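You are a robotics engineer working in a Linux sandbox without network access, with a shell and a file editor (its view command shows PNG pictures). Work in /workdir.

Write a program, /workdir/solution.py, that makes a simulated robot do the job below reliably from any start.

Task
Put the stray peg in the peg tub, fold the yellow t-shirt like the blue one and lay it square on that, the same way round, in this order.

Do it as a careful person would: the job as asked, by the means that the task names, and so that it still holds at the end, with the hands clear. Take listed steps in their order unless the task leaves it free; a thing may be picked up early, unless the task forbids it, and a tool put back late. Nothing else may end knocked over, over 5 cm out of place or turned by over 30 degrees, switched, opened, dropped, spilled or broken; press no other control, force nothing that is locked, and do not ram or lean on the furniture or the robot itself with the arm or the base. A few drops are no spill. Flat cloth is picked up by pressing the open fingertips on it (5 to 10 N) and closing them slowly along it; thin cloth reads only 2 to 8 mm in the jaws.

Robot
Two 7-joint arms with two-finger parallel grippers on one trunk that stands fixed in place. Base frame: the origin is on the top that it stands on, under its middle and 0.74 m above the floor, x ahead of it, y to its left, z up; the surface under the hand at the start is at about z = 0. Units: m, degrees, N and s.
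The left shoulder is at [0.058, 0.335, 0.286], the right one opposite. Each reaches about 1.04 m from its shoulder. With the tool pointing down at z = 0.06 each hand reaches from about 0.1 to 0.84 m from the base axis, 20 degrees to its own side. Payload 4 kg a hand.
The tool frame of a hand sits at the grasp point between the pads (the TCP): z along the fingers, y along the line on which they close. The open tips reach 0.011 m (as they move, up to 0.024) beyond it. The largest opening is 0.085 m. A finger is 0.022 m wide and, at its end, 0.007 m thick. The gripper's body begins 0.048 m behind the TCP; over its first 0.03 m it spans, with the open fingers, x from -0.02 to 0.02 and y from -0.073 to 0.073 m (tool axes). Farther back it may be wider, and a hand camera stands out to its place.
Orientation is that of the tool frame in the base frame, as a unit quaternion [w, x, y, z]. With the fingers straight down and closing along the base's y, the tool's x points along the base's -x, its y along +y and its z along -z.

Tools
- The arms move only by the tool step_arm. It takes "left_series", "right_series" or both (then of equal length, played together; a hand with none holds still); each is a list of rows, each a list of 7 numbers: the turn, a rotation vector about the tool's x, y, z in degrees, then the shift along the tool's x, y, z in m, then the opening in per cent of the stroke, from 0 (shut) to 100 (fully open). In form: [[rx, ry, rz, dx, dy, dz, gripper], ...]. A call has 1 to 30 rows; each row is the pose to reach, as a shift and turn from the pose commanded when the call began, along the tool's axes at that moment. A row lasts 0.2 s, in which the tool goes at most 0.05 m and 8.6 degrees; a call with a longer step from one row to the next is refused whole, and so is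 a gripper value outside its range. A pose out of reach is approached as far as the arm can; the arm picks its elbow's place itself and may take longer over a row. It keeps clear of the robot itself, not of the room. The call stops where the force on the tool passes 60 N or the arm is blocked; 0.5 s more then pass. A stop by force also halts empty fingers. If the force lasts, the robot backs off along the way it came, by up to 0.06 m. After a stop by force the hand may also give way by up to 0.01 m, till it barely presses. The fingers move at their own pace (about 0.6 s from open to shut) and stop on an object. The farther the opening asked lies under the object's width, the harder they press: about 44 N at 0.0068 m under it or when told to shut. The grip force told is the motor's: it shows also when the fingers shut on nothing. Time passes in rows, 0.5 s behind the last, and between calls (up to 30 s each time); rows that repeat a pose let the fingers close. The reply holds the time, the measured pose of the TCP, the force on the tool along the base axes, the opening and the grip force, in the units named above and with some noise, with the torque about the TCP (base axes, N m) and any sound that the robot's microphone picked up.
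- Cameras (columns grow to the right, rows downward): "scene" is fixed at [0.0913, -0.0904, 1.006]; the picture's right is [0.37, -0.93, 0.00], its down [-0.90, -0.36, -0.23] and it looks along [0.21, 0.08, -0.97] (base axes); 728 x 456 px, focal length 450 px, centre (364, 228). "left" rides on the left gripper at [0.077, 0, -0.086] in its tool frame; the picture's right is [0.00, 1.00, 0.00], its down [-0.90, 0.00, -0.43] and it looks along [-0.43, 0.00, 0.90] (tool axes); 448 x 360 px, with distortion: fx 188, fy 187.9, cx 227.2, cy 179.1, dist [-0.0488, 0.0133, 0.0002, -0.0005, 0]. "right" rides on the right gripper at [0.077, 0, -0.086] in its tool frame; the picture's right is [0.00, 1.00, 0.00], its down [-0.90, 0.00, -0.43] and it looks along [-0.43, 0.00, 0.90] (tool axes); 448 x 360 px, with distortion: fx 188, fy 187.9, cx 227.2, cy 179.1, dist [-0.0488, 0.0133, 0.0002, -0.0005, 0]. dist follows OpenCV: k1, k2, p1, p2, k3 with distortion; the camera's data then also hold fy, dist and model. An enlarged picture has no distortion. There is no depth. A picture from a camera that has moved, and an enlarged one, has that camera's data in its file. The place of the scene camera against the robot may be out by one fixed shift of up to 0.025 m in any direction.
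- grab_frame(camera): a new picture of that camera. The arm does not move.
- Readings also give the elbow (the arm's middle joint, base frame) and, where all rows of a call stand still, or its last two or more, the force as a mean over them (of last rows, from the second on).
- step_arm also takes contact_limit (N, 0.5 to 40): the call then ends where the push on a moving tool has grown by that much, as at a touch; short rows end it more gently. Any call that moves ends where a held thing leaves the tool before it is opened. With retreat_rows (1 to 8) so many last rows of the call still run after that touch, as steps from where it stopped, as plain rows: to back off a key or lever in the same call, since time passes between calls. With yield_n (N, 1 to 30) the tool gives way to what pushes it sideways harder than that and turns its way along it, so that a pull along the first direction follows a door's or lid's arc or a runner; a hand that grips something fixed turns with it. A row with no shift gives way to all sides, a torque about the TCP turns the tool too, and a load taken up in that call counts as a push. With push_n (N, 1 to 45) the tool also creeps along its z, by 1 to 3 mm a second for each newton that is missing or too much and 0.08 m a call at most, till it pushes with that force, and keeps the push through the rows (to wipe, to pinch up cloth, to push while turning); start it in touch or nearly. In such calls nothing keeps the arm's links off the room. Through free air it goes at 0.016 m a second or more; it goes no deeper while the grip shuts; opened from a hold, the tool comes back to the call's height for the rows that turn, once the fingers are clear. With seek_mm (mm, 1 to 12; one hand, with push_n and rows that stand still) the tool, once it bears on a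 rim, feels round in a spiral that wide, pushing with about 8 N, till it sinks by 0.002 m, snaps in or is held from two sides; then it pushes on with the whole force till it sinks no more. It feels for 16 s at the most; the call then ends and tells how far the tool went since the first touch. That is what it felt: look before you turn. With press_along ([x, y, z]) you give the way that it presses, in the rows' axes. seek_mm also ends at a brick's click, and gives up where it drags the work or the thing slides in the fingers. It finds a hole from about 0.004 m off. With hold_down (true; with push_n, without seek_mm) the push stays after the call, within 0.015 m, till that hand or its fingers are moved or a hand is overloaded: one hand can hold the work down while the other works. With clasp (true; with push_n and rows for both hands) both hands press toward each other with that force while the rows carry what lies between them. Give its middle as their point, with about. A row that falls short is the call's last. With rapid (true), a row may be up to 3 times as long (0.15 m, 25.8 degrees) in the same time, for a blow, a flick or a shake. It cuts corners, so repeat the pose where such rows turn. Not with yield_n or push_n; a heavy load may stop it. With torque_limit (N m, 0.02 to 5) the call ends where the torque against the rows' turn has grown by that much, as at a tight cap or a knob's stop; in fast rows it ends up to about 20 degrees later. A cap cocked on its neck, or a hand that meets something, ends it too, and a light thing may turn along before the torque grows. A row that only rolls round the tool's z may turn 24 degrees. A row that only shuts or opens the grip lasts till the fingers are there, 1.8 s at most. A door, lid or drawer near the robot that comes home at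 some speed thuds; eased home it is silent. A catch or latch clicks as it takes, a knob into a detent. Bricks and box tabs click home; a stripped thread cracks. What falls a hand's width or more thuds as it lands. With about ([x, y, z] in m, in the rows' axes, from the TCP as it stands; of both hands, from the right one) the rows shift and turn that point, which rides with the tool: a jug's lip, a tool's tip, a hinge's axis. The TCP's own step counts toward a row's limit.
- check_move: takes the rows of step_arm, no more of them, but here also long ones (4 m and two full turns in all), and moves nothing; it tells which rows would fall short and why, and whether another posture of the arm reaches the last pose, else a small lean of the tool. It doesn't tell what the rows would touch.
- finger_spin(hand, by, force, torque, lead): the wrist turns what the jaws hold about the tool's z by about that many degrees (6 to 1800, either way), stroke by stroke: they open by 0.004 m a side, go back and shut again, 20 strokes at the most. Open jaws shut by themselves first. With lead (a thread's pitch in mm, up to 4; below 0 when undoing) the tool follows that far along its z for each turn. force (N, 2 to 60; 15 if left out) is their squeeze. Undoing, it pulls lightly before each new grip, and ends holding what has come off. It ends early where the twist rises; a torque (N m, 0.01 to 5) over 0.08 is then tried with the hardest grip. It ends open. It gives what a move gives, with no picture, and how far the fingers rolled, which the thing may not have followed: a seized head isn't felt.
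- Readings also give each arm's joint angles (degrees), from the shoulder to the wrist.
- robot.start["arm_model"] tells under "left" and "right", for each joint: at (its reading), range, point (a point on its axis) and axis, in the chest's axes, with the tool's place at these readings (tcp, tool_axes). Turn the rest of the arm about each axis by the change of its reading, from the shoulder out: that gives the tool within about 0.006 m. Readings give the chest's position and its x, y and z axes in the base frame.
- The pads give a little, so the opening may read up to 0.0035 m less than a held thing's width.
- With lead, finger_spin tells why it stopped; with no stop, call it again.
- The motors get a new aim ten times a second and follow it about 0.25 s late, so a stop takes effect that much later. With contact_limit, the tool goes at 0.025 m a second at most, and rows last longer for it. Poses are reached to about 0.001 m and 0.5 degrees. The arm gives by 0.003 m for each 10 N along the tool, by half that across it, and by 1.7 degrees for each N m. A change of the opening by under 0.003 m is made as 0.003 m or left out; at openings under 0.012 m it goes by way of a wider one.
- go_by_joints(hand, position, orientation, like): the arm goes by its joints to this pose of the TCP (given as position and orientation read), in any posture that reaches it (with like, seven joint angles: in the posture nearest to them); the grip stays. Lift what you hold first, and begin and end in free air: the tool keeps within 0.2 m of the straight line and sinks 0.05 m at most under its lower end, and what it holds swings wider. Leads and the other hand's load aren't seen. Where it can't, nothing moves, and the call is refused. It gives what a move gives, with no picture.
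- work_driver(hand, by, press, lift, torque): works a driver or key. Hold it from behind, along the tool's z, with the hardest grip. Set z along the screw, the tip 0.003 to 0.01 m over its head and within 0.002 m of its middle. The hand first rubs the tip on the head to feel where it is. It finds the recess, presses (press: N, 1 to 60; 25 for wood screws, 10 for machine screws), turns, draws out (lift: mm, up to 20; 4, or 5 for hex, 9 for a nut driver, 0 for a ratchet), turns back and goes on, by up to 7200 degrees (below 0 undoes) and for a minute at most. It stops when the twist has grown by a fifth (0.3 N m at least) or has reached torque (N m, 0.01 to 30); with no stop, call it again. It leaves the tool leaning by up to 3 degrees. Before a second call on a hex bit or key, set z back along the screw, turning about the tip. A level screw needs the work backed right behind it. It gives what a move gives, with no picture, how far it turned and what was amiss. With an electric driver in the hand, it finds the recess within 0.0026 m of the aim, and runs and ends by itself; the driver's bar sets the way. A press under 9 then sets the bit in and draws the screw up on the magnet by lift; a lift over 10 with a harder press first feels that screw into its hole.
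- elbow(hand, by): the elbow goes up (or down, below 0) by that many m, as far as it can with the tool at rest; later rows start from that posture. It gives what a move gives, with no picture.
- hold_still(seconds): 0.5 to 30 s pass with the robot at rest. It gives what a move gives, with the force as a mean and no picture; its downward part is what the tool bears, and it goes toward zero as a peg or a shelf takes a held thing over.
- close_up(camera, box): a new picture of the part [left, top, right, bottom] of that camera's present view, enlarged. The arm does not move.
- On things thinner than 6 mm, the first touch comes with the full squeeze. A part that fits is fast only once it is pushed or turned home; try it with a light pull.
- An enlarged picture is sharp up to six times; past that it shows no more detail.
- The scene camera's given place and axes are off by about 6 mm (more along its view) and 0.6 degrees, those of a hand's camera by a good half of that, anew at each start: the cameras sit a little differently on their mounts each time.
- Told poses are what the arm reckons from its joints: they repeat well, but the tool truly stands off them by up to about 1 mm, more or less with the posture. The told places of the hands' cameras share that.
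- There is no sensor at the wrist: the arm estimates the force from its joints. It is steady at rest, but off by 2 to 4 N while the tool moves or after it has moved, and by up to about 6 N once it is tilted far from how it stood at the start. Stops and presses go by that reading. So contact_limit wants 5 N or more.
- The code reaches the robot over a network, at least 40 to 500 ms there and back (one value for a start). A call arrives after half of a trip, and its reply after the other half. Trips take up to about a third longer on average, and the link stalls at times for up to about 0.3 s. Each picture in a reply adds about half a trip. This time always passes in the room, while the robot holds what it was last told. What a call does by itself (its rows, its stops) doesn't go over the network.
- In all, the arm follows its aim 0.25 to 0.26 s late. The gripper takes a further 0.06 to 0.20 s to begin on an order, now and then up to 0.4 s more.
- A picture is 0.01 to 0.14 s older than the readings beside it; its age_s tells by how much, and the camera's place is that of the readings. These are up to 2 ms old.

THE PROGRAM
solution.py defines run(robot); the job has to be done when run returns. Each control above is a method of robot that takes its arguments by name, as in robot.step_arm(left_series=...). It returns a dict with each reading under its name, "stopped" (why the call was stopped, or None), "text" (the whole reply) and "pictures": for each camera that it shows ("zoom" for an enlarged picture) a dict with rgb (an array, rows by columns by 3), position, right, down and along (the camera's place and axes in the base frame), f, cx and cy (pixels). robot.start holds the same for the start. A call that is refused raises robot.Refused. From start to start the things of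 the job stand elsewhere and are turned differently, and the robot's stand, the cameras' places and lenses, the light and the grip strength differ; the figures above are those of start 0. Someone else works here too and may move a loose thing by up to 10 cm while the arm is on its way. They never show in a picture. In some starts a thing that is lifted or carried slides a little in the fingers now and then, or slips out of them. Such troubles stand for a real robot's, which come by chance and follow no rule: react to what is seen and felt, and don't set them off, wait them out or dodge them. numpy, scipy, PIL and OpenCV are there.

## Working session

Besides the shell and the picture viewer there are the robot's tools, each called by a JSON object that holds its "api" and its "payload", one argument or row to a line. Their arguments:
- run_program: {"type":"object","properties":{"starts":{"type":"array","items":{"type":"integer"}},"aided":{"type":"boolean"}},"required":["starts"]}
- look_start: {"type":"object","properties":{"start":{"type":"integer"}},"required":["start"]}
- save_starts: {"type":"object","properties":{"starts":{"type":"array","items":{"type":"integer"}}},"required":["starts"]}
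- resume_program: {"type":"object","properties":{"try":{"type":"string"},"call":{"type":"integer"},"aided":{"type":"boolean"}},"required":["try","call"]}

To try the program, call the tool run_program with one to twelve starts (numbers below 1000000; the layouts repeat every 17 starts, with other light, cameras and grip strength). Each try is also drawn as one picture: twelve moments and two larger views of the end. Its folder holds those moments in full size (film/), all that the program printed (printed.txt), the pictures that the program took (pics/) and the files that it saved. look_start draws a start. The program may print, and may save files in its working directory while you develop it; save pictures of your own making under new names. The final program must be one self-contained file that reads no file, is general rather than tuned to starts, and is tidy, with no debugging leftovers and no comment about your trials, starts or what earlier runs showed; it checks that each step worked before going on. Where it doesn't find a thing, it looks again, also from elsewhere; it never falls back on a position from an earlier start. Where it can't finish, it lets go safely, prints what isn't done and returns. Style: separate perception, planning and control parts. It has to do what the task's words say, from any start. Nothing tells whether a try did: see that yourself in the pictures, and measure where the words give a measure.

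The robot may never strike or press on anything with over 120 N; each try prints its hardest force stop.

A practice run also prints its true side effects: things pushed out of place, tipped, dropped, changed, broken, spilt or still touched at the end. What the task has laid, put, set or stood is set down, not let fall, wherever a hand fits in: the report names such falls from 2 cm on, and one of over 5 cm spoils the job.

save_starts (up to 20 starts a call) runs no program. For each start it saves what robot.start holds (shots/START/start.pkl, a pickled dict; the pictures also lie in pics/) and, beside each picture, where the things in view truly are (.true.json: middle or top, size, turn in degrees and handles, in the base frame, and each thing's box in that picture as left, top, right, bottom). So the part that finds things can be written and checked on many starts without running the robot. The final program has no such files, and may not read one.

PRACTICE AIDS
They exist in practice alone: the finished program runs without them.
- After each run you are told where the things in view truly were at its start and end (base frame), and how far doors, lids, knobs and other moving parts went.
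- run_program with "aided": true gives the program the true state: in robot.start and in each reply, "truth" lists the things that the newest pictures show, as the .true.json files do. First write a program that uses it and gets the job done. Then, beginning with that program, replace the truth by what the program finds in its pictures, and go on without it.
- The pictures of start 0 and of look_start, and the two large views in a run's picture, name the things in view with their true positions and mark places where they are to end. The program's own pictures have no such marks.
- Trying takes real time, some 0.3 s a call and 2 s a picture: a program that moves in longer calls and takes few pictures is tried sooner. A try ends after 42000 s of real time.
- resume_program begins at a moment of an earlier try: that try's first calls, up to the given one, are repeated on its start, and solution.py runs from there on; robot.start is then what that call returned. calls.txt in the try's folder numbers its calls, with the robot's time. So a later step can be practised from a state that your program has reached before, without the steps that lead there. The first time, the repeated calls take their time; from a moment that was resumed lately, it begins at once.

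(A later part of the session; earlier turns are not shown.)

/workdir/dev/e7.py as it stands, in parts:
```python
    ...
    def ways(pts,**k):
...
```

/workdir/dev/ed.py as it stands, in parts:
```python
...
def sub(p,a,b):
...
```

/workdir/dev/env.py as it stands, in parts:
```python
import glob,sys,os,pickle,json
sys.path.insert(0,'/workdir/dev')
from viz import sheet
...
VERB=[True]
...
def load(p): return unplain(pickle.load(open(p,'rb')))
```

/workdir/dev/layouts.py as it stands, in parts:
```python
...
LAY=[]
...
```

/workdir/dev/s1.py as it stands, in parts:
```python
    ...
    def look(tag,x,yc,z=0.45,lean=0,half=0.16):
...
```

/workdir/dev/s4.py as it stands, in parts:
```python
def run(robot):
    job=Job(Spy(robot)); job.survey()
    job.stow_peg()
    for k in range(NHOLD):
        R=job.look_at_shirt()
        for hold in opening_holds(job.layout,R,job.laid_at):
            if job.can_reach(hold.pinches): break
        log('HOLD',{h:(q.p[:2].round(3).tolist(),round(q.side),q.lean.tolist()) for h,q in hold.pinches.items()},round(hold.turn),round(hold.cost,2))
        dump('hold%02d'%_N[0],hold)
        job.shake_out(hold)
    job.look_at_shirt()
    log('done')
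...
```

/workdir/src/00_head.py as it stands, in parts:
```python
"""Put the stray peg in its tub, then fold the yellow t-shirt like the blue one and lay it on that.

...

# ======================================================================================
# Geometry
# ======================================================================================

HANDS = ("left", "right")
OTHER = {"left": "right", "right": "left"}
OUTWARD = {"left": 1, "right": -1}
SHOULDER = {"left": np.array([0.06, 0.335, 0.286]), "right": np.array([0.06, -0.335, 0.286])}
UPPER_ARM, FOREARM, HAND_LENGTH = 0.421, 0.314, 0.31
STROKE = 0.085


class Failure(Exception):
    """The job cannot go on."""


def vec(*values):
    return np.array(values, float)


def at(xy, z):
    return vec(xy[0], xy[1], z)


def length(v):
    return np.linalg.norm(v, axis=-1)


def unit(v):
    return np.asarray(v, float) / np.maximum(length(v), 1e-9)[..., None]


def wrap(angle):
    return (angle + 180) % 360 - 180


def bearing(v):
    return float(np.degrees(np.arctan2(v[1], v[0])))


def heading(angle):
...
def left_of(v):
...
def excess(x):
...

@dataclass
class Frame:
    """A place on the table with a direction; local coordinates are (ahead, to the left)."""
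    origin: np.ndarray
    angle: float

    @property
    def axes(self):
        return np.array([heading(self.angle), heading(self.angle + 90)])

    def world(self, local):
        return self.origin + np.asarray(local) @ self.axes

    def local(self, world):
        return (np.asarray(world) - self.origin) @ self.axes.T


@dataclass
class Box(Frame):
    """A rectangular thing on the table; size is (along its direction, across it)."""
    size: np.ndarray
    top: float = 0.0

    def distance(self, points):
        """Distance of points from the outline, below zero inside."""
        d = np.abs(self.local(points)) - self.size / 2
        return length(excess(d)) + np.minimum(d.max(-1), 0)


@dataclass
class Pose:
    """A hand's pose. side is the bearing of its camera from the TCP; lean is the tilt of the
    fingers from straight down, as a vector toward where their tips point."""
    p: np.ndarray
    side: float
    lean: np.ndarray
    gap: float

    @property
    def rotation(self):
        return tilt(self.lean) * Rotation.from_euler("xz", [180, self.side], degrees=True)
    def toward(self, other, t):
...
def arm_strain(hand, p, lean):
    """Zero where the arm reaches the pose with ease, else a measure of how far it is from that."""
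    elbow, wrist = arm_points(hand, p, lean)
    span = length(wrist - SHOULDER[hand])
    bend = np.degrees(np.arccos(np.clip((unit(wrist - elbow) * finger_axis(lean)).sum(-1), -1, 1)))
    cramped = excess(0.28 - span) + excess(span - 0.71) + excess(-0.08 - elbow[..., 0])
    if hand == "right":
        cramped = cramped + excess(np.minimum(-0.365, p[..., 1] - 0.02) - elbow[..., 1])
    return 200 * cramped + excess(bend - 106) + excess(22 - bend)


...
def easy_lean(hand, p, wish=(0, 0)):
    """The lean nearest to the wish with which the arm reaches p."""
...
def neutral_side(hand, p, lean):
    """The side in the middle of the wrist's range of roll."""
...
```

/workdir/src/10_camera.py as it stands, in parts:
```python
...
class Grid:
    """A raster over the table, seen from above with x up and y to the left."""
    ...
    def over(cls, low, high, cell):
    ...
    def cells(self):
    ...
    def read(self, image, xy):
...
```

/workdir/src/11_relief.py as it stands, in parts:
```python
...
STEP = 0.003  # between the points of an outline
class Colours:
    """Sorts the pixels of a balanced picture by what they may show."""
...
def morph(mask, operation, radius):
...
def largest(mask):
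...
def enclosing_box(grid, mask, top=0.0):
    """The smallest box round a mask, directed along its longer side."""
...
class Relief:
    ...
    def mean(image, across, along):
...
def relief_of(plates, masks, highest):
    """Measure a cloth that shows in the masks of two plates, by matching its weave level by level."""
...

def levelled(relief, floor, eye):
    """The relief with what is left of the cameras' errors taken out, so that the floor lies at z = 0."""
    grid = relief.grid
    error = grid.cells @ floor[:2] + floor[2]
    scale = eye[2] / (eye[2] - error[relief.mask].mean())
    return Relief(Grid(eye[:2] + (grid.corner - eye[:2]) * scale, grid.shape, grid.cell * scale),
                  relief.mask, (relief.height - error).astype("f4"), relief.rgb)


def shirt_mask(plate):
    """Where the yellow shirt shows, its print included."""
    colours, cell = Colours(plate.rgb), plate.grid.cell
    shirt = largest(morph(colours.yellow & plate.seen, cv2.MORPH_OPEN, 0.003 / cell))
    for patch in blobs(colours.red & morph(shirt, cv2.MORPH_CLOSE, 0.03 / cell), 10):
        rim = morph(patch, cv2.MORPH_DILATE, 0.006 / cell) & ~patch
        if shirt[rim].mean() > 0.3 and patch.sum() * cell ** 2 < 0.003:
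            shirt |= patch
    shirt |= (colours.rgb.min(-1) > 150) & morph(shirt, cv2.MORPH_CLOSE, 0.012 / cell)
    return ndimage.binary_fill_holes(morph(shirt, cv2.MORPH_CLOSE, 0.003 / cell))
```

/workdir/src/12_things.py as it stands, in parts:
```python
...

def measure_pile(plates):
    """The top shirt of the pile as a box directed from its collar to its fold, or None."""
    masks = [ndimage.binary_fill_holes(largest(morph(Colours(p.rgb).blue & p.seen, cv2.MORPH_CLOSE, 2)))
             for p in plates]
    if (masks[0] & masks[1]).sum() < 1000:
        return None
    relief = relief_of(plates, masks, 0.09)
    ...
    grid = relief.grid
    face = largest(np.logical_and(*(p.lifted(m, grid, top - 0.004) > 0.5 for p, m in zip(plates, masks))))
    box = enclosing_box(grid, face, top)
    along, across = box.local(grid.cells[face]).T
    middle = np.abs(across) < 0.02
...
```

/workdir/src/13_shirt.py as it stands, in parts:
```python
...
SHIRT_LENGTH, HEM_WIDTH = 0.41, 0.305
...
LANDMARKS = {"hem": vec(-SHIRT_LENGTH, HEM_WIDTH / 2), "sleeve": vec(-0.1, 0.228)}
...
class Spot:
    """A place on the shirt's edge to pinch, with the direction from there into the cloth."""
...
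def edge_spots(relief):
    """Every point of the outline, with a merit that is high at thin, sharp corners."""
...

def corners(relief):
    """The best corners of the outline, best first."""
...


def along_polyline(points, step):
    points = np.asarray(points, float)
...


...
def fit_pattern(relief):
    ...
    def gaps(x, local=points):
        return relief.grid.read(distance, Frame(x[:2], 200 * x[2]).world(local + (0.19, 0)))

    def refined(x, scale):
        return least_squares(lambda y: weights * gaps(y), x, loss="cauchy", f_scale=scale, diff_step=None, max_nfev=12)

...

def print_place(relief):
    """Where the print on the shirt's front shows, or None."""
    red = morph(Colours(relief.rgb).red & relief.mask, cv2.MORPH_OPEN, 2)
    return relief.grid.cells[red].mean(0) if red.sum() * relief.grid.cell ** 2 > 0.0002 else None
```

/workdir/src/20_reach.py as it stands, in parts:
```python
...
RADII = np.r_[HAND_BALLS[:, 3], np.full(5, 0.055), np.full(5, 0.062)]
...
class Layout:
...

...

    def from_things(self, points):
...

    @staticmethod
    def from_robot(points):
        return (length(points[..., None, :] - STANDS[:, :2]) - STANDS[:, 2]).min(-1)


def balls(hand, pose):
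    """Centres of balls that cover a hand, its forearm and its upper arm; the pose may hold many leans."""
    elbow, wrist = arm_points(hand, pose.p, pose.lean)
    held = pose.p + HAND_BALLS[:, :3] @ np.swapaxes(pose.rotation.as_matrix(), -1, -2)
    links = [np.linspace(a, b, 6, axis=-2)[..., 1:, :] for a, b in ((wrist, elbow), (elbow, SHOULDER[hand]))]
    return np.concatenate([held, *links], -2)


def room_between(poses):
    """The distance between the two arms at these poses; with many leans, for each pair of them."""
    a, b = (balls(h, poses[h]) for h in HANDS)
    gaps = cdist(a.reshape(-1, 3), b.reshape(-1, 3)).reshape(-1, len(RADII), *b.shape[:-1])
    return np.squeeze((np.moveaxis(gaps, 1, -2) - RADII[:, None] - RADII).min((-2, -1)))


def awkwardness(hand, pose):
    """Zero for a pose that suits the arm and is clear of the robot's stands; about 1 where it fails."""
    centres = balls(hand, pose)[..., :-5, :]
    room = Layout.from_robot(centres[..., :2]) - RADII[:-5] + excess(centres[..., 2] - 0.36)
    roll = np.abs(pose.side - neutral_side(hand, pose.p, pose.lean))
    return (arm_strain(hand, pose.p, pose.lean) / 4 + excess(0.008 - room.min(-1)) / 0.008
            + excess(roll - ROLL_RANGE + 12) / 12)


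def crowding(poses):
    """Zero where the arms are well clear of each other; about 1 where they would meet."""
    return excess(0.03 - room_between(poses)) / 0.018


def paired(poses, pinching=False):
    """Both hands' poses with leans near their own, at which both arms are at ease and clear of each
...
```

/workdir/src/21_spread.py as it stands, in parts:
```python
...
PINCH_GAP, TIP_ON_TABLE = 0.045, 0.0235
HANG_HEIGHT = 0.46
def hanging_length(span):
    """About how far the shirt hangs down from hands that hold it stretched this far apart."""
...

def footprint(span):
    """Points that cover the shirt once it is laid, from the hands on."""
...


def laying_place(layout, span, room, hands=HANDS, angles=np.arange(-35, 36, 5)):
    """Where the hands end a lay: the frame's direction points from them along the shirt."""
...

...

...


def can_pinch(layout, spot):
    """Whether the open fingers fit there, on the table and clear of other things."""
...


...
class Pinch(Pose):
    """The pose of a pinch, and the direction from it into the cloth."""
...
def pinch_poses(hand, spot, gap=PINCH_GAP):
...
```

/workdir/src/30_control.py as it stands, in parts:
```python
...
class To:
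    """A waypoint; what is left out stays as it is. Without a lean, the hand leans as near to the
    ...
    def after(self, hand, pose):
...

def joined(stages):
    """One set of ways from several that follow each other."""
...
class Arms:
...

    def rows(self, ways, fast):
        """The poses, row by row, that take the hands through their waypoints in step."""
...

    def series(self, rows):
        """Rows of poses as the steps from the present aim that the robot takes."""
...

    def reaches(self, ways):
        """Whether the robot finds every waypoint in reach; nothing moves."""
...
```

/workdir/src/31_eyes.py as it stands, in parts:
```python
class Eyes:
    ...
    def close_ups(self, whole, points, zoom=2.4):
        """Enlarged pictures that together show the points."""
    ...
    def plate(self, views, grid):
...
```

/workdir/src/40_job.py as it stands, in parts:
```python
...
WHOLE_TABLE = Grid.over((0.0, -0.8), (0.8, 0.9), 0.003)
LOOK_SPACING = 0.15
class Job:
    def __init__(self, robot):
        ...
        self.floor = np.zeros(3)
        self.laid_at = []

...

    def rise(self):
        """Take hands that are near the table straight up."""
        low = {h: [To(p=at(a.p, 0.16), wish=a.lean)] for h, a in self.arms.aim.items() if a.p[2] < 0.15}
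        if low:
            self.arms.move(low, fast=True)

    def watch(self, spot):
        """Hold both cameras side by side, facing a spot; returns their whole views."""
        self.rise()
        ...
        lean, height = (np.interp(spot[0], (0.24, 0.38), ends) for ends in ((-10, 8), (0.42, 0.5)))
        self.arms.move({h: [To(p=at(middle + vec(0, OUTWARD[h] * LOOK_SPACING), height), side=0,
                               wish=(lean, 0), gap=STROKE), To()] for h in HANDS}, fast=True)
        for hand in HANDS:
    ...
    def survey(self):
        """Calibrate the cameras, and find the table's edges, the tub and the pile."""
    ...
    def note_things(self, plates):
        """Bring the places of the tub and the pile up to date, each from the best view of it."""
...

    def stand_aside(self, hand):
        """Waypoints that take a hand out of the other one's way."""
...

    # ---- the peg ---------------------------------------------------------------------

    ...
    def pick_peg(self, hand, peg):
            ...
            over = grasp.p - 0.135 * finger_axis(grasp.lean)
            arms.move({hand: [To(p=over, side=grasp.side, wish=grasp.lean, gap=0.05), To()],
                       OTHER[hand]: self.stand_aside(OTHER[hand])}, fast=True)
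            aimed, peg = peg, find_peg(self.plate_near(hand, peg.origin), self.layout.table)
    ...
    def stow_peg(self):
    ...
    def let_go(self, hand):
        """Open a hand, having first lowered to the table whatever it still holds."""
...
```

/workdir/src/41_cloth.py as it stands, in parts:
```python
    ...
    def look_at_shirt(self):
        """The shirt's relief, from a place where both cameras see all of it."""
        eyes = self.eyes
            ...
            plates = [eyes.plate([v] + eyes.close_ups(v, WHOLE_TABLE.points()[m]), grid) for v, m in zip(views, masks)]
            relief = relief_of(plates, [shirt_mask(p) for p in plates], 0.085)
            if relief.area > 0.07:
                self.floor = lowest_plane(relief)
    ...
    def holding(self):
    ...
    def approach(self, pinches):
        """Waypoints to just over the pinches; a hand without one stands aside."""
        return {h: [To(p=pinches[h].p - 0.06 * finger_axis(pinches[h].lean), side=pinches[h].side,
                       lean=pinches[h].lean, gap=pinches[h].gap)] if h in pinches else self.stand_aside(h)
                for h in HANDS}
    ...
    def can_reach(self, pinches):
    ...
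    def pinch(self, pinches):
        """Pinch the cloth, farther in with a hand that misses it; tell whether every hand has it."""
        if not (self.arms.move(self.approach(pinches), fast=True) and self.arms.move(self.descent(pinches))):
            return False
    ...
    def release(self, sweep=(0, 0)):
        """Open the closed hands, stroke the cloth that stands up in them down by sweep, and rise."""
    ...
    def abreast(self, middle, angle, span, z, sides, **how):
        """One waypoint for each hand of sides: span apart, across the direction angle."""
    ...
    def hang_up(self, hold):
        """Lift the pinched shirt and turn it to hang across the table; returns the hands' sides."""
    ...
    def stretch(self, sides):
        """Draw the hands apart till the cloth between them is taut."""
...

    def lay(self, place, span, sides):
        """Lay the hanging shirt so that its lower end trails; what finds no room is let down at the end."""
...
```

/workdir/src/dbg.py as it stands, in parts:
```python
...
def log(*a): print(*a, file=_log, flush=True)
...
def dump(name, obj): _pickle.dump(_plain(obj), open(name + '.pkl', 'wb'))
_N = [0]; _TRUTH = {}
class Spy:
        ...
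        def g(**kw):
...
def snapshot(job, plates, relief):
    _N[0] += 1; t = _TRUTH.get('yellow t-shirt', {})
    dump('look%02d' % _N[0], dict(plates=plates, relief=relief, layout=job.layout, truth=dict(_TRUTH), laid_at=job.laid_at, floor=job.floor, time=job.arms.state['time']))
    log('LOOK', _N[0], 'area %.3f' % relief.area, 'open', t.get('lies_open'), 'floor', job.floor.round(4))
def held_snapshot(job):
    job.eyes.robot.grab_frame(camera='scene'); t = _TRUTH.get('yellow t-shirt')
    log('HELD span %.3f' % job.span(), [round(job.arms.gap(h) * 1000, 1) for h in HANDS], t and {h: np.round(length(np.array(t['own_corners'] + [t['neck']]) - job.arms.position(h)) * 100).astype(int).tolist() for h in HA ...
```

```bash
cd /workdir; cat > /tmp/p.py <<'EOF'
import sys; sys.path.insert(0,'/workdir/dev')
from ed import *
sub('20_reach.py',"excess(0.03 - room_between(poses)) / 0.018","excess(0.027 - room_between(poses)) / 0.02")
sub('20_reach.py','''    roll = np.abs(pose.side''','''    room = np.minimum(room.min(-1), (centres[..., 2:, 2] - RADII[2:-5]).min(-1) - 0.015)
    roll = np.abs(pose.side''')
sub('20_reach.py',"excess(0.008 - room.min(-1)) / 0.008","excess(0.008 - room) / 0.008")
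sub('20_reach.py',"clear of the robot's stands;","clear of the stands and the table;")
sub('00_head.py',"excess(span - 0.71)","excess(span - 0.715)")
# ---------------- perception
between('13_shirt.py',"def print_place",None,'''def print_place(relief):
    """Where the print on the shirt's front shows, or None."""
    red = morph(Colours(relief.rgb).red & relief.mask, cv2.MORPH_OPEN, 2)
    return relief.grid.cells[red].mean(0) if red.sum() * relief.grid.cell ** 2 > 0.0002 else None


def spot_near(spots, place, reach):
    """The best spot within reach of a place, or None."""
    return max((s for s in spots if length(s.xy - place) < reach), key=lambda s: s.merit, default=None)


def hem_likeness(relief, a, b):
    """Above zero if the outline from corner a to corner b is straight, thin, as long as the hem
    and square at both ends."""
    outline = np.roll(relief.outline, -a.index, 0)
    last = (b.index - a.index) % len(outline)
    chord = outline[last] - outline[0]
    if not (0.235 < length(chord) < 0.33 and last * STEP < 1.25 * length(chord)):
        return -1.0
    inward = left_of(unit(chord))
    bow = (outline[:last] - outline[0]) @ inward
    sides = outline[-36] - outline[0], outline[(last + 36) % len(outline)] - outline[last]
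    skew = max(abs(wrap(bearing(side) - bearing(inward))) for side in sides)
    thickness = np.median(relief.grid.read(relief.height, outline[:last] + 0.015 * inward))
    return min(1 + bow.min() / 0.03, 1 - bow.max() / 0.014, 1 - skew / 22, 1 - thickness / 0.014,
               3 * (min(a.merit, b.merit) - 0.3))


@dataclass
class Sighting:
    """What is made out of the shirt at one look."""
    relief: Relief

    @cached_property
    def spots(self):
        return edge_spots(self.relief)

    @cached_property
    def corners(self):
        """The best corners of the outline, best first."""
        found = []
        for spot in sorted(self.spots, key=lambda s: -s.merit):
            if len(found) < 9 and all(length(spot.xy - other.xy) > 0.055 for other in found):
                found.append(spot)
        return found

    @cached_property
    def fit(self):
        return fit_pattern(self.relief)

    @cached_property
    def face_up(self):
        return print_place(self.relief) is not None

    def landmarks(self, name, reach):
        """The hem's corners or the sleeves' ends by the pattern, left one first; None unless both show."""
        pair = [spot_near(self.spots, self.fit.world(LANDMARKS[name] * (1, OUTWARD[h])), reach) for h in HANDS]
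        return pair if all(pair) else None

    @cached_property
    def hem(self):
        """The hem's corners, first the left one as seen from the hem toward the collar; or None."""
        if self.fit.misfit < 0.011:
            return self.landmarks("hem", 0.045)
        likeness, pair = max(((hem_likeness(self.relief, *pair), pair) for pair in itertools.permutations(self.corners, 2)),
                             key=lambda option: option[0])
        return pair if likeness > 0 else None

    def lies_flat(self):
        """Whether the body lies spread and smooth; a sleeve may be turned in."""
        relief, fit = self.relief, self.fit
        along, across = fit.local(relief.points).T
        heights = relief.height[relief.mask][(np.abs(across) < 0.085) & (along < -0.04) & (along > -0.36)]
        least = {"hem": 0.7, "side": 0.8, "sleeve": 0.0, "shoulder": 0.4}
        log('  flat? mis %.1f ang %.0f' % (fit.misfit * 1000, fit.angle), np.round(list(fit.matches.values()), 1), 'up' if self.face_up else 'down', len(heights) and np.percentile(heights, [50, 90, 98]).round(4))  # DBG
        return (fit.misfit < 0.009 and all(share >= least[name] for (name, _), share in fit.matches.items())
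                and np.percentile(heights, 98) < 0.014)


@dataclass
class Strip(Frame):
    """A shirt whose sides are turned in, measured in the frame in which it lay flat."""
    points: np.ndarray

    @classmethod
    def of(cls, relief, frame):
        return cls(frame.origin, frame.angle, frame.local(relief.points))

    def edges(self, start, end):
        """How far it reaches to the left and to the right between two places along it."""
        across = self.points[(self.points[:, 0] > start) & (self.points[:, 0] < end), 1]
        return vec(across.max(), across.min()) if len(across) else np.zeros(2)

    def ends(self, across, width=0.02):
        """Where it begins and ends along a line."""
        along = self.points[np.abs(self.points[:, 1] - across) < width / 2, 0]
        return vec(along.min(), along.max()) if len(along) else np.zeros(2)
''')
between('13_shirt.py',"def corners(relief)","def along_polyline","")
sub('13_shirt.py',", diff_step=None","")
# ---------------- planning: spreading
between('21_spread.py',"def footprint","def laying_place",'''def footprint(span, sideways):
    """Points that cover the shirt once it is laid, from the hands on."""
    by_hem = abs(span - HEM_WIDTH) < 0.025 and not sideways
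    ahead = np.linspace(0, 1, 9)[:, None]
    widths = (span / 2, max(0.15, 0.4 * span), 0.23 if by_hem else 0.16, 0.13)
    across = np.interp(ahead, (0, 0.5, 0.75, 1), widths) * np.linspace(-1, 1, 7)
    long = min(hanging_length(span), 0.27 if sideways else 0.38 if span > 0.27 else 0.33)
    return np.stack(np.broadcast_arrays(ahead * long, across), -1).reshape(-1, 2)


''')
between('21_spread.py',"def laying_place","def can_pinch",'''def laying_place(layout, span, hands, sideways):
    """Where the hands end a lay: the frame's direction points from them along the shirt."""
    angles = (-90, 90) if sideways else np.arange(-35, 36, 5)
    x, y, angle = (g.reshape(-1, 1) for g in np.meshgrid(np.arange(0.11, 0.42, 0.01), np.arange(-0.2, 0.3, 0.01),
                                                          np.radians(angles)))

    def placed(points):
        return np.stack([x + points[:, 0] * np.cos(angle) - points[:, 1] * np.sin(angle),
                         y + points[:, 0] * np.sin(angle) + points[:, 1] * np.cos(angle)], -1)

    cloth, tips = placed(footprint(span, sideways)), placed(np.array([(0, OUTWARD[h] * span / 2) for h in hands]))
    from_shoulders = np.minimum(*(length(tips - SHOULDER[h][:2]) for h in HANDS))
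    cost = ((excess(0.05 - layout.from_things(cloth)) ** 2).sum(1) * 900
            + (excess(0.02 - layout.from_robot(cloth)) ** 2).sum(1) * 2000
            + (excess(cloth[..., 0] - layout.edge + 0.05) ** 2).sum(1) * 50
            + excess(0.05 - layout.from_things(tips)).sum(1) * 150
            + excess(0.085 - layout.from_robot(tips)).sum(1) * 150
            + (excess(0.12 - tips[..., 0]) + excess(tips[..., 0] - layout.edge + 0.03)).sum(1) * 60
            + (excess(0.25 - from_shoulders) ** 2).sum(1) * 40
            + 2.5 * angle[:, 0] ** 2 + 2 * np.abs(y[:, 0] - 0.06) - 2 * x[:, 0])
    best = np.argmin(cost)
    return Frame(vec(x[best, 0], y[best, 0]), float(np.degrees(angle[best, 0])))


def laying_path(layout, place, span, sideways):
    """How far ahead of their end place, and how high, the hands go in a lay. What finds no room is
    let down in a heap: at the free end in a sideways lay, else at the held end."""
    long = hanging_length(span)
    top = min(HANG_HEIGHT + 0.02, long + 0.07)
    if sideways:
        return [(0.2, top), (0.21, 0.36), (0.17, 0.19), (0.05, 0.06), (0, 0.031)]
    room = layout.edge - 0.02 - place.origin[0]
    start = min(long + 0.07, max(room, long + 0.02) if span > 0.27 else max(room, 0.36))
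    rest = max(0.0, long + 0.04 - start)
    return [(start, top), (start, long + 0.03), (0.55 * start, 0.6 * long + rest / 2), (0.05, 0.06 + rest), (0, 0.031)]


''')
between('21_spread.py',"@dataclass\nclass Hold",None,'''@dataclass
class Hold:
    """Poses in which both hands pinch, and how far the line between them then has to turn."""
    pinches: dict
    turn: float
    cost: float
    kind: str = "corners"


@dataclass
class Laid:
    """How the shirt was last laid down: where, from what kind of hold, and how often in a row."""
    place: Frame = None
    kind: str = None
    times: int = 0


def plan_hold(left, right):
    """How the hands pinch their spots so that they can then be lifted side by side."""
    turn = wrap(90 - bearing(left.xy - right.xy))
    span = length(left.xy - right.xy)
    holds = []
    for pair in itertools.product(pinch_poses("left", left), pinch_poses("right", right)):
        poses = {h: way[1] for h, way in zip(HANDS, pair)}
        hung = {h: Pose(vec(0.4, 0.08 + OUTWARD[h] * span / 2, 0.2), q.side + turn, vec(0, 0), 0) for h, q in poses.items()}
        cost = (sum(way[0] for way in pair) + 5 * (crowding(poses) + crowding(hung)) + (turn / 105) ** 4
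                + sum(excess(abs(q.side + 20 * OUTWARD[h]) - 120) / 60 for h, q in hung.items()))
        holds.append(Hold(poses, turn, float(cost)))
    return min(holds, key=lambda hold: hold.cost)


def easier_hold(a, b):
    return min(plan_hold(a, b), plan_hold(b, a), key=lambda hold: hold.cost)


def hem_holds(hem, face_up):
    """The hold at the hem after which the shirt lies face down; else one to turn it half way there."""
    left, right = hem[::-1] if face_up else hem
    return [replace(plan_hold(left, right), kind="hem"), replace(plan_hold(right, left), kind="turn")]


def corner_holds(spots, relief, laid):
    """Holds at pairs of corners, those that promise to open the shirt most first."""
    def merit(a, b):
        span = length(a.xy - b.xy)
        beyond = ((relief.points - a.xy) @ left_of(b.xy - a.xy) > 0).mean()
        again = laid.place is not None and laid.place.local([a.xy, b.xy])[:, 0].max() < 0.13
        return (a.merit + b.merit + 0.5 * min(a.merit, b.merit) + 2 * min(span, 0.3) + span - 10 * excess(0.16 - span)
                - 1.5 * min(beyond, 1 - beyond) - 2 * again)

    pairs = sorted(itertools.combinations(spots, 2), key=lambda pair: -merit(*pair))[:8]
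    holds = [(easier_hold(*pair), merit(*pair)) for pair in pairs]
    return [hold for hold, _ in sorted(holds, key=lambda option: 0.3 * option[0].cost - option[1])]


def spreading_holds(layout, seen, laid):
    """The holds worth trying, best first. A hold at the hem leaves the shirt flat; one at the sleeves
    squares its front with its back and bares the hem; any other opens it up."""
    def usable(pair):
        return pair is not None and all(can_pinch(layout, spot) for spot in pair)

    hem, face_up = seen.hem, seen.face_up
    if laid.kind == "turn":
        ends = [spot_near(seen.spots, laid.place.world((0, OUTWARD[h] * HEM_WIDTH / 2)), 0.05) for h in HANDS]
        hem, face_up = ends if all(ends) else hem, True
    tries = 2 if seen.fit.misfit < 0.009 else 1
    if usable(hem) and not (laid.kind == "hem" and laid.times >= tries):
        yield from (hold for hold in hem_holds(hem, face_up) if hold.cost < 4)
    sleeves = seen.landmarks("sleeve", 0.08) if seen.fit.misfit < 0.013 else None
    if usable(sleeves) and laid.kind != "sleeves":
        yield from (replace(hold, kind="sleeves") for hold in [easier_hold(*sleeves)] if hold.cost < 4)
    yield from corner_holds([s for s in seen.corners if can_pinch(layout, s)], seen.relief, laid)
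''')
open('22_fold.py','w').write('''

# ======================================================================================
# Planning: folding and stacking
# ======================================================================================

ASIDE = {"left": Pose(vec(0.42, 0.5, 0.42), 0.0, vec(0, 0), STROKE),
         "right": Pose(vec(0.5, -0.22, 0.38), 0.0, vec(0, 0), STROKE)}


@dataclass
class Move:
    """Pinches, the poses through which each hand then goes, and the way it strokes on letting go."""
    pinches: dict
    path: list
    sweep: np.ndarray
    cost: float


def arch(start, end, rise, last):
    """Points of a low arch from a pinch on the table to the height last."""
    t = np.linspace(0.2, 1, 5)[:, None]
    ahead = (t + (1 - np.cos(np.pi * t)) / 2) / 2
    return np.c_[start + (end - start) * ahead, TIP_ON_TABLE + (last - TIP_ON_TABLE) * t + rise * np.sin(np.pi * t)]


def side_folds(layout, seen, frame, sign, half, level, pull):
    """One-handed moves, best first, that turn in one side (sign 1 for the left) along the line half
    from the middle. They take it by its outermost point near the place level along it; pull tells
    how much nearness counts."""
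    inward = -sign * frame.axes[1]
    along, across = frame.local(seen.relief.outline).T
    ranked = np.argsort(pull * np.abs(along - level) - sign * across)[:60]
    spots = (Spot(seen.relief.outline[k] + 0.007 * inward, inward) for k in ranked)
    spot = next((s for s in spots if can_pinch(layout, s) and s.xy[0] < layout.edge - 0.012), None)
    out = 0.0 if spot is None else sign * frame.local(spot.xy)[1] - half
    if out < 0.02:
        return []
    points = arch(spot.xy, spot.xy + 2 * out * inward, min(0.06, 0.7 * out), 0.033 + 0.1 * out)
    moves = []
    for hand in HANDS:
        for cost, pinch in pinch_poses(hand, spot):
            path = [{hand: Pose(p, pinch.side, easy_lean(hand, p), 0)} for p in points]
            aside = {OTHER[hand]: ASIDE[OTHER[hand]]}
            cost += 3 * (awkwardness(hand, path[-1][hand]) + crowding({hand: pinch, **aside}))
            cost += abs(pinch.side - neutral_side(hand, pinch.p, pinch.lean)) / 500 + length(spot.xy - SHOULDER[hand][:2]) / 2
            moves.append(Move({hand: pinch}, path, 0.012 * inward, float(cost)))
    return sorted(moves, key=lambda move: move.cost)


def two_handed(spots, route, sweep, gap=0.05):
    """Moves, best first, in which both hands pinch their spots and then follow a route. The route
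    gives for each waypoint the hands' places, how far they have turned, and the lean they prefer."""
    moves = []
    for signs in itertools.product((1, -1), repeat=2):
        sides = {h: bearing(spots[h].inward) + 90 * s for h, s in zip(HANDS, signs)}
        planned = [paired({h: Pose(places[h], sides[h] + turn, lean, 0) for h in HANDS}) for places, turn, lean in route]
        pinches = {}
        for hand, spot in spots.items():
            needed = np.mean([poses[hand].lean @ heading(poses[hand].side) for poses, _ in planned[len(route) // 2:]])
            lean = np.clip(0.7 * needed, -28, 28) * heading(sides[hand])
            pinches[hand] = Pinch(at(spot.xy, TIP_ON_TABLE), sides[hand], lean, gap, spot.inward)
        pinches, cost = paired(pinches, pinching=True)
        cost += max(c for _, c in planned) + np.mean([c for _, c in planned])
        moves.append(Move(pinches, [poses for poses, _ in planned], sweep, cost))
    return sorted(moves, key=lambda move: move.cost)


def cross_folds(strip, long):
    """Moves that bring the strip's hem up its back, so that it ends as long as asked."""
    collar = strip.points[:, 0].max()
    hem = np.median([strip.ends(across)[0] for across in (-0.05, 0, 0.05)])
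    edges, middle = strip.edges(hem + 0.01, hem + 0.05), strip.edges(-0.2, -0.04).mean()
    goal = max(collar, hem + SHIRT_LENGTH - 0.01) - SHIRT_LENGTH + 2 * (SHIRT_LENGTH - long) - 0.03
    spots, arches = {}, {}
    for hand, edge in zip(HANDS, edges):
        across = edge - 0.018 * OUTWARD[hand]
        start = strip.world((strip.ends(across)[0] + 0.01, across))
        spots[hand] = Spot(start, heading(strip.angle - 15 * OUTWARD[hand]))
        arches[hand] = arch(start, strip.world((goal, across + middle - edges.mean())), 0.115, 0.055)
    route = [({h: arches[h][k] for h in HANDS}, 0, vec(0, 0)) for k in range(5)]
    return two_handed(spots, route, 0.01 * strip.axes[0])


def carries(packet, pile):
    """Moves that lift the folded shirt by its fold and lay it, turned face up, on the pile."""
    collar, fold = packet.points[:, 0].max(), packet.points[:, 0].min()
    long, middle = collar - fold, packet.edges(fold, collar).mean()
    across = dict(zip(HANDS, packet.edges(fold, fold + 0.04) + (-0.015, 0.015)))
    pinched = max(packet.ends(v)[0] for v in across.values()) + 0.012
    spots = {h: Spot(packet.world((pinched, v)), packet.axes[0]) for h, v in across.items()}
    hanging = pile.top + long + 0.045
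    end = long / 2 - (pinched - fold)

    def waypoint(frame, along, z, lean, shift=0.0):
        places = {h: at(frame.world((along, v - shift)), z) for h, v in across.items()}
        return places, wrap(frame.angle - packet.angle), -lean * frame.axes[0]

    best = []
    for start in -long / 2 + vec(-0.008, 0.004, 0.016):
        between = Frame((packet.world((pinched + 0.1, 0)) + pile.world((start + 0.08, 0))) / 2,
                        packet.angle + wrap(pile.angle - packet.angle) / 2)
        route = [waypoint(packet, pinched + 0.03, 0.12, 0), waypoint(packet, pinched + 0.12, long + 0.03, 0),
                 waypoint(packet, pinched + 0.11, hanging, 5), waypoint(between, 0, hanging, 15, middle)]
        route += [waypoint(pile, along, z, 22, middle) for along, z in (
            (start, hanging), (start, hanging - 0.025), (start + 0.4 * long, hanging - 0.025 - 0.4 * long),
            (end - 0.03, pile.top + 0.06), (end, pile.top + 0.036))]
        best = two_handed(spots, route, 0.012 * pile.axes[0])
        if best[0].cost < 4.5:
            break
    return best
''')
# ---------------- control
between('30_control.py',"    def rows(self","    def series(self",'''    @staticmethod
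    def between(hand, start, end):
        """Close poses along the straight way, leaning more where the arm would else be cramped."""
        poses = [start.toward(end, t) for t in np.linspace(0, 1, 11)]
        allowed = 0.5 + max(arm_strain(hand, q.p, q.lean) for q in (start, end))
        return [q if arm_strain(hand, q.p, q.lean) <= allowed else replace(q, lean=easy_lean(hand, q.p, q.lean))
                for q in poses]

    def rows(self, ways, fast):
        """The poses, row by row, that take the hands through their waypoints in step."""
        rows = {h: [self.aim[h]] for h in ways}
        for stage in itertools.zip_longest(*ways.values(), fillvalue=To()):
            lines = {h: self.between(h, rows[h][-1], w.after(h, rows[h][-1])) for h, w in zip(ways, stage)}
            needs = [[max(np.hypot(b.side - a.side, length(b.lean - a.lean)) / (22 if fast else 7.5),
                          length(b.p - a.p) / (w.step or (0.12 if fast else 0.045)), w.rows / 10)
                      for a, b in zip(line, line[1:])] for line, w in zip(lines.values(), stage)]
            passed = np.r_[0, np.cumsum(np.max(needs, 0))]
            marks = np.interp(np.linspace(0, passed[-1], int(np.ceil(passed[-1] - 1e-6)) + 1)[1:], passed, range(11))
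            for h, line in lines.items():
                rows[h] += [line[k].toward(line[k + 1], mark - k) for mark in marks for k in [min(int(mark), 9)]]
        return {h: poses[1:] for h, poses in rows.items()}

''')
sub('30_control.py',"    def reaches(self",'''    def travel(self, ways):
        """Move fast through free air, one hand after the other where the arms would else meet."""
        def room(order):
            now, least = dict(self.aim), 0.03
            for part in order:
                for poses in zip(*self.rows(part, False).values()):
                    now.update(zip(part, poses))
                    least = min(least, room_between(now))
            return round(float(least), 3)

        orders = [[ways]] + [[{h: ways[h]} for h in hands] for hands in itertools.permutations(ways)]
        if len(max(orders, key=room)) > 1: log('  in turn', [room(o) for o in orders])  # DBG
        return all(self.move(part, fast=True) for part in max(orders, key=room))

    def reaches(self''')
sub('30_control.py',"def joined(stages):",'''def to(pose, **how):
    return To(p=pose.p, side=pose.side, lean=pose.lean, gap=pose.gap, **how)


def joined(stages):''')
between('40_job.py',"    def rise(self)","    def watch",'''    def rise(self):
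        """Take hands that are near the table up, and away from the robot."""
        low = [h for h, aim in self.arms.aim.items() if aim.p[2] < 0.15]
        if low:
            self.arms.travel({h: [To(p=vec(max(aim.p[0], 0.2), aim.p[1], 0.17), wish=aim.lean)]
                              for h, aim in self.arms.aim.items() if h in low})

''')
sub('40_job.py','''        self.arms.move({h: [To(p=at(middle + vec(0, OUTWARD[h] * LOOK_SPACING), height), side=0,
                               wish=(lean, 0), gap=STROKE), To()] for h in HANDS}, fast=True)''','''        self.arms.travel({h: [To(p=at(middle + vec(0, OUTWARD[h] * LOOK_SPACING), height), side=0, wish=(lean, 0)),
                              To(gap=STROKE, rows=2)] for h in HANDS})''')
between('40_job.py',"    def stand_aside","    # ---- the peg",'')
sub('40_job.py','''            arms.move({hand: [To(p=over, side=grasp.side, wish=grasp.lean, gap=0.05), To()],
                       OTHER[hand]: self.stand_aside(OTHER[hand])}, fast=True)''','''            arms.travel({hand: [To(p=over, side=grasp.side, wish=grasp.lean, gap=0.05), To()],
                         OTHER[hand]: [to(ASIDE[OTHER[hand]])]})''')
sub('40_job.py',"self.laid_at = []","self.laid = Laid()")
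sub('41_cloth.py',"            if relief.area > 0.07:","            if relief.area > 0.085:")
sub('41_cloth.py',"for p in plates], 0.085)","for p in plates], 0.105)")
sub('41_cloth.py',"            return relief\n","            return Sighting(relief)\n")
sub('41_cloth.py','''"""The shirt's relief, from a place where both cameras see all of it."""''','''"""See how the shirt lies, from a place where both cameras see all of it."""''')
sub('41_cloth.py',"if h in pinches else self.stand_aside(h)","if h in pinches else [to(ASIDE[h])]")
sub('41_cloth.py',"self.arms.move(self.approach(pinches), fast=True) and","self.arms.travel(self.approach(pinches)) and")
between('41_cloth.py',"    def lay(self",None,'''    def lay(self, place, span, sides, sideways):
        """Lay the hanging shirt so that its lower end trails."""
        path = laying_path(self.layout, place, span, sideways)
        start, now = place.world((path[0][0], 0)), np.mean([self.arms.aim[h].p[:2] for h in sides], 0)
        stages = [self.abreast(now + (start - now) * t, place.angle * t, span, path[0][1], sides)
                  for t in (np.linspace(0, 1, 4)[1:] if sideways else [1])]
        stages += [self.abreast(place.world((ahead, 0)), place.angle, span, z, sides, rows=3 if k == 0 else 2)
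                   for k, (ahead, z) in enumerate(path[1:])]
        self.shirt_place = place.world((min(path[0][0], hanging_length(span)) / 2, 0))
        return self.arms.move(joined(stages))

    def put_down(self, sides, kind="corners"):
        """Lay the shirt down from whichever hands hold it, and let go."""
        for _ in range(3):
            hands = self.holding()
            if not hands:
                break
            span = self.span() - 0.012 if len(hands) == 2 else 0.0
            if abs(span - HEM_WIDTH) > 0.05 and kind in ("hem", "turn") or len(hands) == 1:
                kind = "corners"
            if len(hands) == 1:
                self.arms.move({OTHER[hands[0]]: [To(gap=0.03, rows=2), to(ASIDE[OTHER[hands[0]]])]}, fast=True)
            place = laying_place(self.layout, span, hands, kind == "turn")
            log('lay', kind, hands, round(span, 3), place.origin.round(3), round(place.angle))  # DBG
            if self.lay(place, span, {h: sides[h] for h in hands}, kind == "turn") or self.arms.aim[hands[0]].p[2] < 0.07:
                self.laid = Laid(place, kind, 1 + self.laid.times * (kind == self.laid.kind))
                return self.release(-0.025 * heading(place.angle))
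        self.laid = Laid()
        self.let_go_of_all()

    def let_go_of_all(self):
        for hand in HANDS:
            self.let_go(hand)

    def shake_out(self, hold):
        """Pinch, lift, stretch and lay the shirt."""
        if not self.pinch(hold.pinches):
            self.missed += [q.p[:2] for h, q in hold.pinches.items() if h not in self.holding()]
            return self.release()
        self.missed = []
        sides = self.hang_up(hold)
        if len(self.holding()) == 2:
            self.stretch(sides)
        held_snapshot(self)  # DBG
        self.put_down(sides, hold.kind)

    def first_in_reach(self, options):
        """The first hold or move that is in reach and keeps off places where a pinch has just failed."""
        for option in itertools.islice(options, 10):
            if all(length(q.p[:2] - xy) > 0.015 for q in option.pinches.values() for xy in self.missed):
                if self.can_reach(option.pinches):
                    log('PLAN', getattr(option, 'kind', 'move'), {h: (q.p[:2].round(3).tolist(), round(q.side), q.lean.round().tolist()) for h, q in option.pinches.items()}, round(getattr(option, 'turn', 0)), round(option.cost, 2)); dump('hold%02d' % _N[0], option)  # DBG
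                    return option
        return None

    # ---- the shirt -------------------------------------------------------------------

    def spread(self):
        """Work the shirt till it lies flat, face down, its collar away from the robot."""
        for _ in range(16):
            seen = self.look_at_shirt()
            if seen.lies_flat() and not seen.face_up and abs(seen.fit.angle) < 42 and self.laid.kind != "fold":
                return seen
            hold = self.first_in_reach(spreading_holds(self.layout, seen, self.laid))
            if hold is None:
                raise Failure("no corners of the shirt are in reach")
            self.shake_out(hold)
        raise Failure("the shirt could not be spread flat")

    def make(self, moves):
        """Make the first of the moves that is in reach; tell whether the cloth was held throughout."""
        move = self.first_in_reach(moves)
        if move is None:
            return False
        self.laid = Laid(kind="fold")
        if not self.pinch(move.pinches):
            self.release()
            return False
        done = self.arms.move({h: [to(poses[h], step=0.03) for poses in move.path] for h in move.pinches})
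        done = done and set(self.holding()) == set(move.pinches)
        if done or all(self.arms.aim[h].p[2] < 0.16 for h in self.holding()):
            self.release(move.sweep if done else (0, 0))
        else:
            self.bring_back()
        return done

    def bring_back(self):
        """Take a shirt that is left hanging from the hands back to the free part of the table."""
        sides = {h: self.arms.aim[h].side for h in self.holding()}
        self.arms.travel({h: [To(p=aim.p + vec(0.06, 0, 0.1), wish=aim.lean)] for h, aim in self.arms.aim.items()})
        self.put_down(sides)

    def turn_in_sides(self, seen, half):
        """Fold in the sleeves and the sides; returns the strip, or None if it has not come out right."""
        frame = seen.fit
        for sign in (1, -1):
            if not self.make(side_folds(self.layout, seen, frame, sign, half, -0.09, 0.5)):
                return None
        seen = self.look_at_shirt()
        hem = Strip.of(seen.relief, frame).ends(0)[0]
        for sign in (1, -1):
            if not self.make(side_folds(self.layout, seen, frame, sign, half + 0.003, hem + 0.028, 2)):
                return None
        strip = Strip.of(self.look_at_shirt().relief, frame)
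        log('STRIP', strip.ends(0, 0.2).round(3), [(strip.edges(x - 0.04, x) * 1000).round().tolist() for x in np.arange(0, -0.4, -0.05)])  # DBG
        return strip

    def look_at_pile(self):
        """Measure the pile's top shirt closely."""
        for shift in ((0, 0), (-0.06, 0), (0.06, 0)):
            views = self.watch(self.layout.pile.origin + shift)
            self.note_things([self.eyes.plate([v], WHOLE_TABLE) for v in views])
            middle = self.layout.pile.origin
            grid = Grid.over(middle - 0.22, middle + 0.22, 0.00125)
            around = np.array([at(middle + 0.14 * heading(a), 0.04) for a in range(0, 360, 30)])
            pile = measure_pile([self.eyes.plate([v] + self.eyes.close_ups(v, around, 1), grid) for v in views], self.floor)
            log('PILE', pile)  # DBG
            if pile is not None:
                return pile
        raise Failure("the blue shirt was not found")

    def fold_and_stack(self):
        """One go at the shirt; tell whether it ends neatly on the pile."""
        seen = self.spread()
        pile = self.look_at_pile()
        strip = self.turn_in_sides(seen, pile.size[1] / 2)
        if strip is None or not self.make(cross_folds(strip, pile.size[0])):
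            return False
        self.shirt_place = strip.world((-0.11, 0))
        packet = Strip.of(self.look_at_shirt().relief, strip)
        log('PACKET', packet.ends(0, 0.2).round(3), [(packet.edges(x - 0.04, x) * 1000).round().tolist() for x in np.arange(0, -0.25, -0.05)])  # DBG
        pile = self.look_at_pile()
        if not self.make(carries(packet, pile)):
            return False
        self.shirt_place = pile.origin
        final = Strip.of(self.look_at_shirt().relief, pile)
        log('FINAL', final.ends(0, 0.3).round(3), [(final.edges(x - 0.04, x) * 1000).round().tolist() for x in np.arange(0.12, -0.12, -0.05)])  # DBG
        return True
''')
sub('40_job.py',"        self.laid = Laid()\n","        self.laid = Laid()\n        self.missed = []\n")
between('12_things.py',"def measure_pile","    grid = relief.grid\n    face",'''def measure_pile(plates, floor):
    """The top shirt of the pile as a box directed from its collar to its fold, or None."""
    masks = [ndimage.binary_fill_holes(largest(morph(Colours(p.rgb).blue & p.seen, cv2.MORPH_CLOSE, 2)))
             for p in plates]
    if (masks[0] & masks[1]).sum() < 1000:
        return None
    relief = relief_of(plates, masks, 0.09)
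    top = float(np.median(relief.height[relief.mask]))
''')
sub('12_things.py',"    box = enclosing_box(grid, face, top)\n","    error = floor @ (0.35, 0.1, 1)\n    grid = rescaled(grid, error, (plates[0].eye + plates[1].eye) / 2)\n    box = enclosing_box(grid, face, top - error)\n")
between('11_relief.py',"def levelled","def shirt_mask",'''def rescaled(grid, error, eye):
    """The grid that is right for things whose heights, seen from eye, were measured too high by error."""
    scale = eye[2] / (eye[2] - error)
    return Grid(eye[:2] + (grid.corner - eye[:2]) * scale, grid.shape, grid.cell * scale)


def levelled(relief, floor, eye):
    """The relief with what is left of the cameras' errors taken out, so that the floor lies at z = 0."""
    error = relief.grid.cells @ floor[:2] + floor[2]
    return replace(relief, grid=rescaled(relief.grid, error[relief.mask].mean(), eye), height=relief.height - error)


''')
sub('dbg.py',"laid_at=job.laid_at","laid=job.laid")
open('/workdir/dev/s5.py','w').write('''def run(robot):
    job=Job(Spy(robot)); job.survey()
    try:
        job.stow_peg()
        log('RESULT',job.fold_and_stack())
    except Failure as f: log('FAILURE',f)
    job.watch((0.35,0.3)); log('TRUTH',_TRUTH.get('yellow t-shirt'),_TRUTH.get('folded blue t-shirt'))
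    log('done')
''')
EOF
python3 /tmp/p.py; python3 build.py dev/s5.py; cd dev; cat > t13.py <<'EOF'
from env import *
import time
VERB[0]=False
for f in sorted(glob.glob('/workdir/runs/025_*/look*.pkl')):
    d=load(f); S=Sighting(d['relief']); t=d['truth']['yellow t-shirt']; tag=f.split('start')[1].replace('/look0','.')[:-4]
    if tag.endswith('.1'): continue
    t0=time.time(); L=Laid()
    if d['laid_at'] and len(d['laid_at'])==2: a,b=d['laid_at']; L=Laid(Frame((a+b)/2,bearing(a-b)-90),'corners',1)
    H=next(spreading_holds(d['layout'],S,L)); T=np.array(t['own_corners']+[t['neck']])[:,:2]
    print(tag,'FLAT'*int(S.lies_flat()),'hem'*bool(S.hem),'->',H.kind,round(H.turn),round(H.cost,1),[('HHSSN'[e.argmin()]+str(round(e.min()*100))) for q in H.pinches.values() for e in [length(T-q.p[:2])]],'%.1fs'%(time.time()-t0),end=' || ' if tag[-1]!='5' else '\n')
d=load('/workdir/runs/025_start25/look04.pkl'); S=Sighting(d['relief'])
for sg in (1,-1):
    for a in ((-0.09,0.5),(-0.38,2)):
        for m in side_folds(d['layout'],S,S.fit,sg,0.092,*a)[:1]: print(m.pinches,m.cost,list(m.path[-1].values())[0].p)
st=Strip.of(S.relief,S.fit); st.points=st.points[np.abs(st.points[:,1])<0.095]; t0=time.time()
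for m in cross_folds(st,0.222): print({h:(q.p.round(3),round(q.side),q.lean.round()) for h,q in m.pinches.items()},m.cost,m.path[-1]['left'].p)
st.points=st.points[st.points[:,0]>-0.22]; print(time.time()-t0)
from layouts import LAY
for i,L in enumerate(LAY):
    t0=time.time(); m=carries(st,Box(vec(*L['pile'][0]),L['pile'][1]-90,vec(.225,.185),.042))[0]
    print(i,round(m.cost,1),[(round(q.side),q.lean.round()) for q in m.pinches.values()],[p['right'].lean.round() for p in m.path[2:]],round(min(room_between(p) for p in m.path),3),'%.1fs'%(time.time()-t0))
EOF
python3 t13.py | sed 's/array//g'
```

```text
1788 lines
18.2   -> corners 56 0.1 ['H3', 'S1'] 0.6s || 18.3   -> corners 44 0.2 ['S1', 'S2'] 0.5s || 18.4   -> corners -64 1.0 ['H2', 'S1'] 0.5s || 18.5  hem -> hem -88 2.4 ['H1', 'H1'] 0.2s
20.2  hem -> turn -68 1.0 ['H12', 'H13'] 0.1s || 20.3   -> corners -44 0.2 ['H1', 'S1'] 0.5s || 20.4  hem -> hem -93 2.2 ['H1', 'H1'] 0.2s || 20.5  hem -> turn 6 0.0 ['H1', 'H1'] 0.2s
22.2   -> corners 63 0.2 ['H1', 'S2'] 0.5s || 22.3   -> corners 8 0.0 ['S1', 'H6'] 0.5s || 22.4   -> corners -48 0.5 ['S1', 'S2'] 0.5s || 22.5  hem -> turn 1 0.0 ['H1', 'H1'] 0.1s
24.2   -> corners -29 0.7 ['H1', 'S1'] 0.5s || 24.3  hem -> turn -92 3.3 ['H2', 'H3'] 0.1s || 24.4  hem -> turn 60 0.8 ['H3', 'H1'] 0.1s || 24.5  hem -> sleeves -36 0.3 ['S4', 'S1'] 0.2s
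25.2   -> corners 44 0.7 ['S1', 'N7'] 0.5s || 25.3  hem -> hem -37 0.1 ['H1', 'H1'] 0.1s || 25.4 FLAT hem -> hem 0 0.6 ['H1', 'H1'] 0.2s || 25.5   -> corners 57 0.4 ['S1', 'S1'] 0.5s
26.2   -> corners 73 0.2 ['H1', 'S1'] 0.5s || 26.3   -> corners 60 0.5 ['N5', 'S3'] 0.5s || 26.4  hem -> hem 34 0.0 ['H2', 'H1'] 0.2s || 26.5  hem -> turn -1 0.6 ['S7', 'H10'] 0.1s
28.2   -> corners 57 0.1 ['H1', 'S2'] 0.5s || 28.3   -> corners 26 0.2 ['S1', 'S1'] 0.5s || 28.4   -> corners 26 0.3 ['S1', 'S1'] 0.6s || 28.5   -> corners 2 0.0 ['S1', 'S1'] 0.6s
29.2   -> corners -43 0.2 ['N3', 'H1'] 0.5s || 29.3  hem -> corners -4 0.0 ['S1', 'H1'] 0.5s || 29.4  hem -> turn -61 0.2 ['H1', 'H1'] 0.2s || 29.5 FLAT hem -> turn 26 1.5 ['H1', 'H2'] 0.2s
31.2  hem -> turn -73 1.1 ['H11', 'H12'] 0.1s || 31.3   -> corners -63 0.9 ['H7', 'S1'] 0.5s || 31.4   -> corners -65 1.0 ['H7', 'S1'] 0.5s || 31.5   -> corners 60 0.1 ['S1', 'S1'] 0.5s
32.2   -> corners 66 0.7 ['H1', 'S1'] 0.5s || 32.3   -> corners -74 0.5 ['H1', 'S1'] 0.5s || 32.4   -> corners 93 0.6 ['S1', 'H1'] 0.5s || 32.5   -> corners -83 0.7 ['H1', 'S1'] 0.6s
33.2   -> corners 62 0.4 ['S1', 'N7'] 0.5s || 33.3   -> corners 76 0.3 ['H5', 'S3'] 0.5s || 33.4   -> corners 76 0.8 ['N4', 'S0'] 0.5s || 33.5  hem -> hem -3 0.0 ['H1', 'H1'] 0.2s
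{'left': Pinch(p=([0.562, 0.283, 0.024]), side=np.float64(-0.31129507303862525), lean=([0., 0.]), gap=0.045, inward=([-0.005, -1.   ]))} 0.2632910250914402 [0.561 0.062 0.044]
{'left': Pinch(p=([0.268, 0.239, 0.024]), side=np.float64(-0.31129507303861814), lean=([-14.,   0.]), gap=0.045, inward=([-0.005, -1.   ]))} 0.3453189622794598 [0.267 0.11  0.039]
{'right': Pinch(p=([ 0.558, -0.131,  0.024]), side=np.float64(-0.3112950730386004), lean=([0., 0.]), gap=0.045, inward=([0.005, 1.   ]))} 0.31420003922214146 [0.559 0.108 0.045]
{'right': Pinch(p=([ 0.266, -0.061,  0.024]), side=np.float64(-0.3112950730386075), lean=([-4.,  0.]), gap=0.045, inward=([0.005, 1.   ]))} 0.30839387677416585 [0.267 0.041 0.038]
{'left': (([0.246, 0.159, 0.024]), 75, ([-12.,   0.])), 'right': (([0.247, 0.005, 0.024]), -75, ([ 0., -0.]))} 0.7298143395800115 [0.6   0.157 0.055]
{'left': (([0.246, 0.159, 0.024]), -105, ([ 0., 12.])), 'right': (([0.247, 0.005, 0.024]), -75, ([-6., 24.]))} 1.0551973289233838 [0.6   0.157 0.055]
{'left': (([0.246, 0.159, 0.024]), 75, ([-18., -12.])), 'right': (([0.247, 0.005, 0.024]), 105, ([-0.,  0.]))} 1.1753101907344354 [0.6   0.157 0.055]
{'left': (([0.246, 0.159, 0.024]), -105, ([-18., -24.])), 'right': (([0.247, 0.005, 0.024]), 105, ([-6., 30.]))} 2.8732796360606816 [0.6   0.157 0.055]
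0.5319879055023193Traceback (most recent call last):
  File "/workdir/dev/t13.py", line 21, in <module>
    print(i,round(m.cost,1),[(round(q.side),q.lean.round()) for q in m.pinches.values()],[p['right'].lean.round() for p in m.path[2:]],round(min(room_between(p) for p in m.path),3),'%.1fs'%(time.time()-t0))
                                                                                                                                       ~~~~~^^^^^^^^^^^^^^^^^^^^^^^^^^^^^^^^^^^^^^^^
TypeError: type numpy.ndarray doesn't define __round__ method
```

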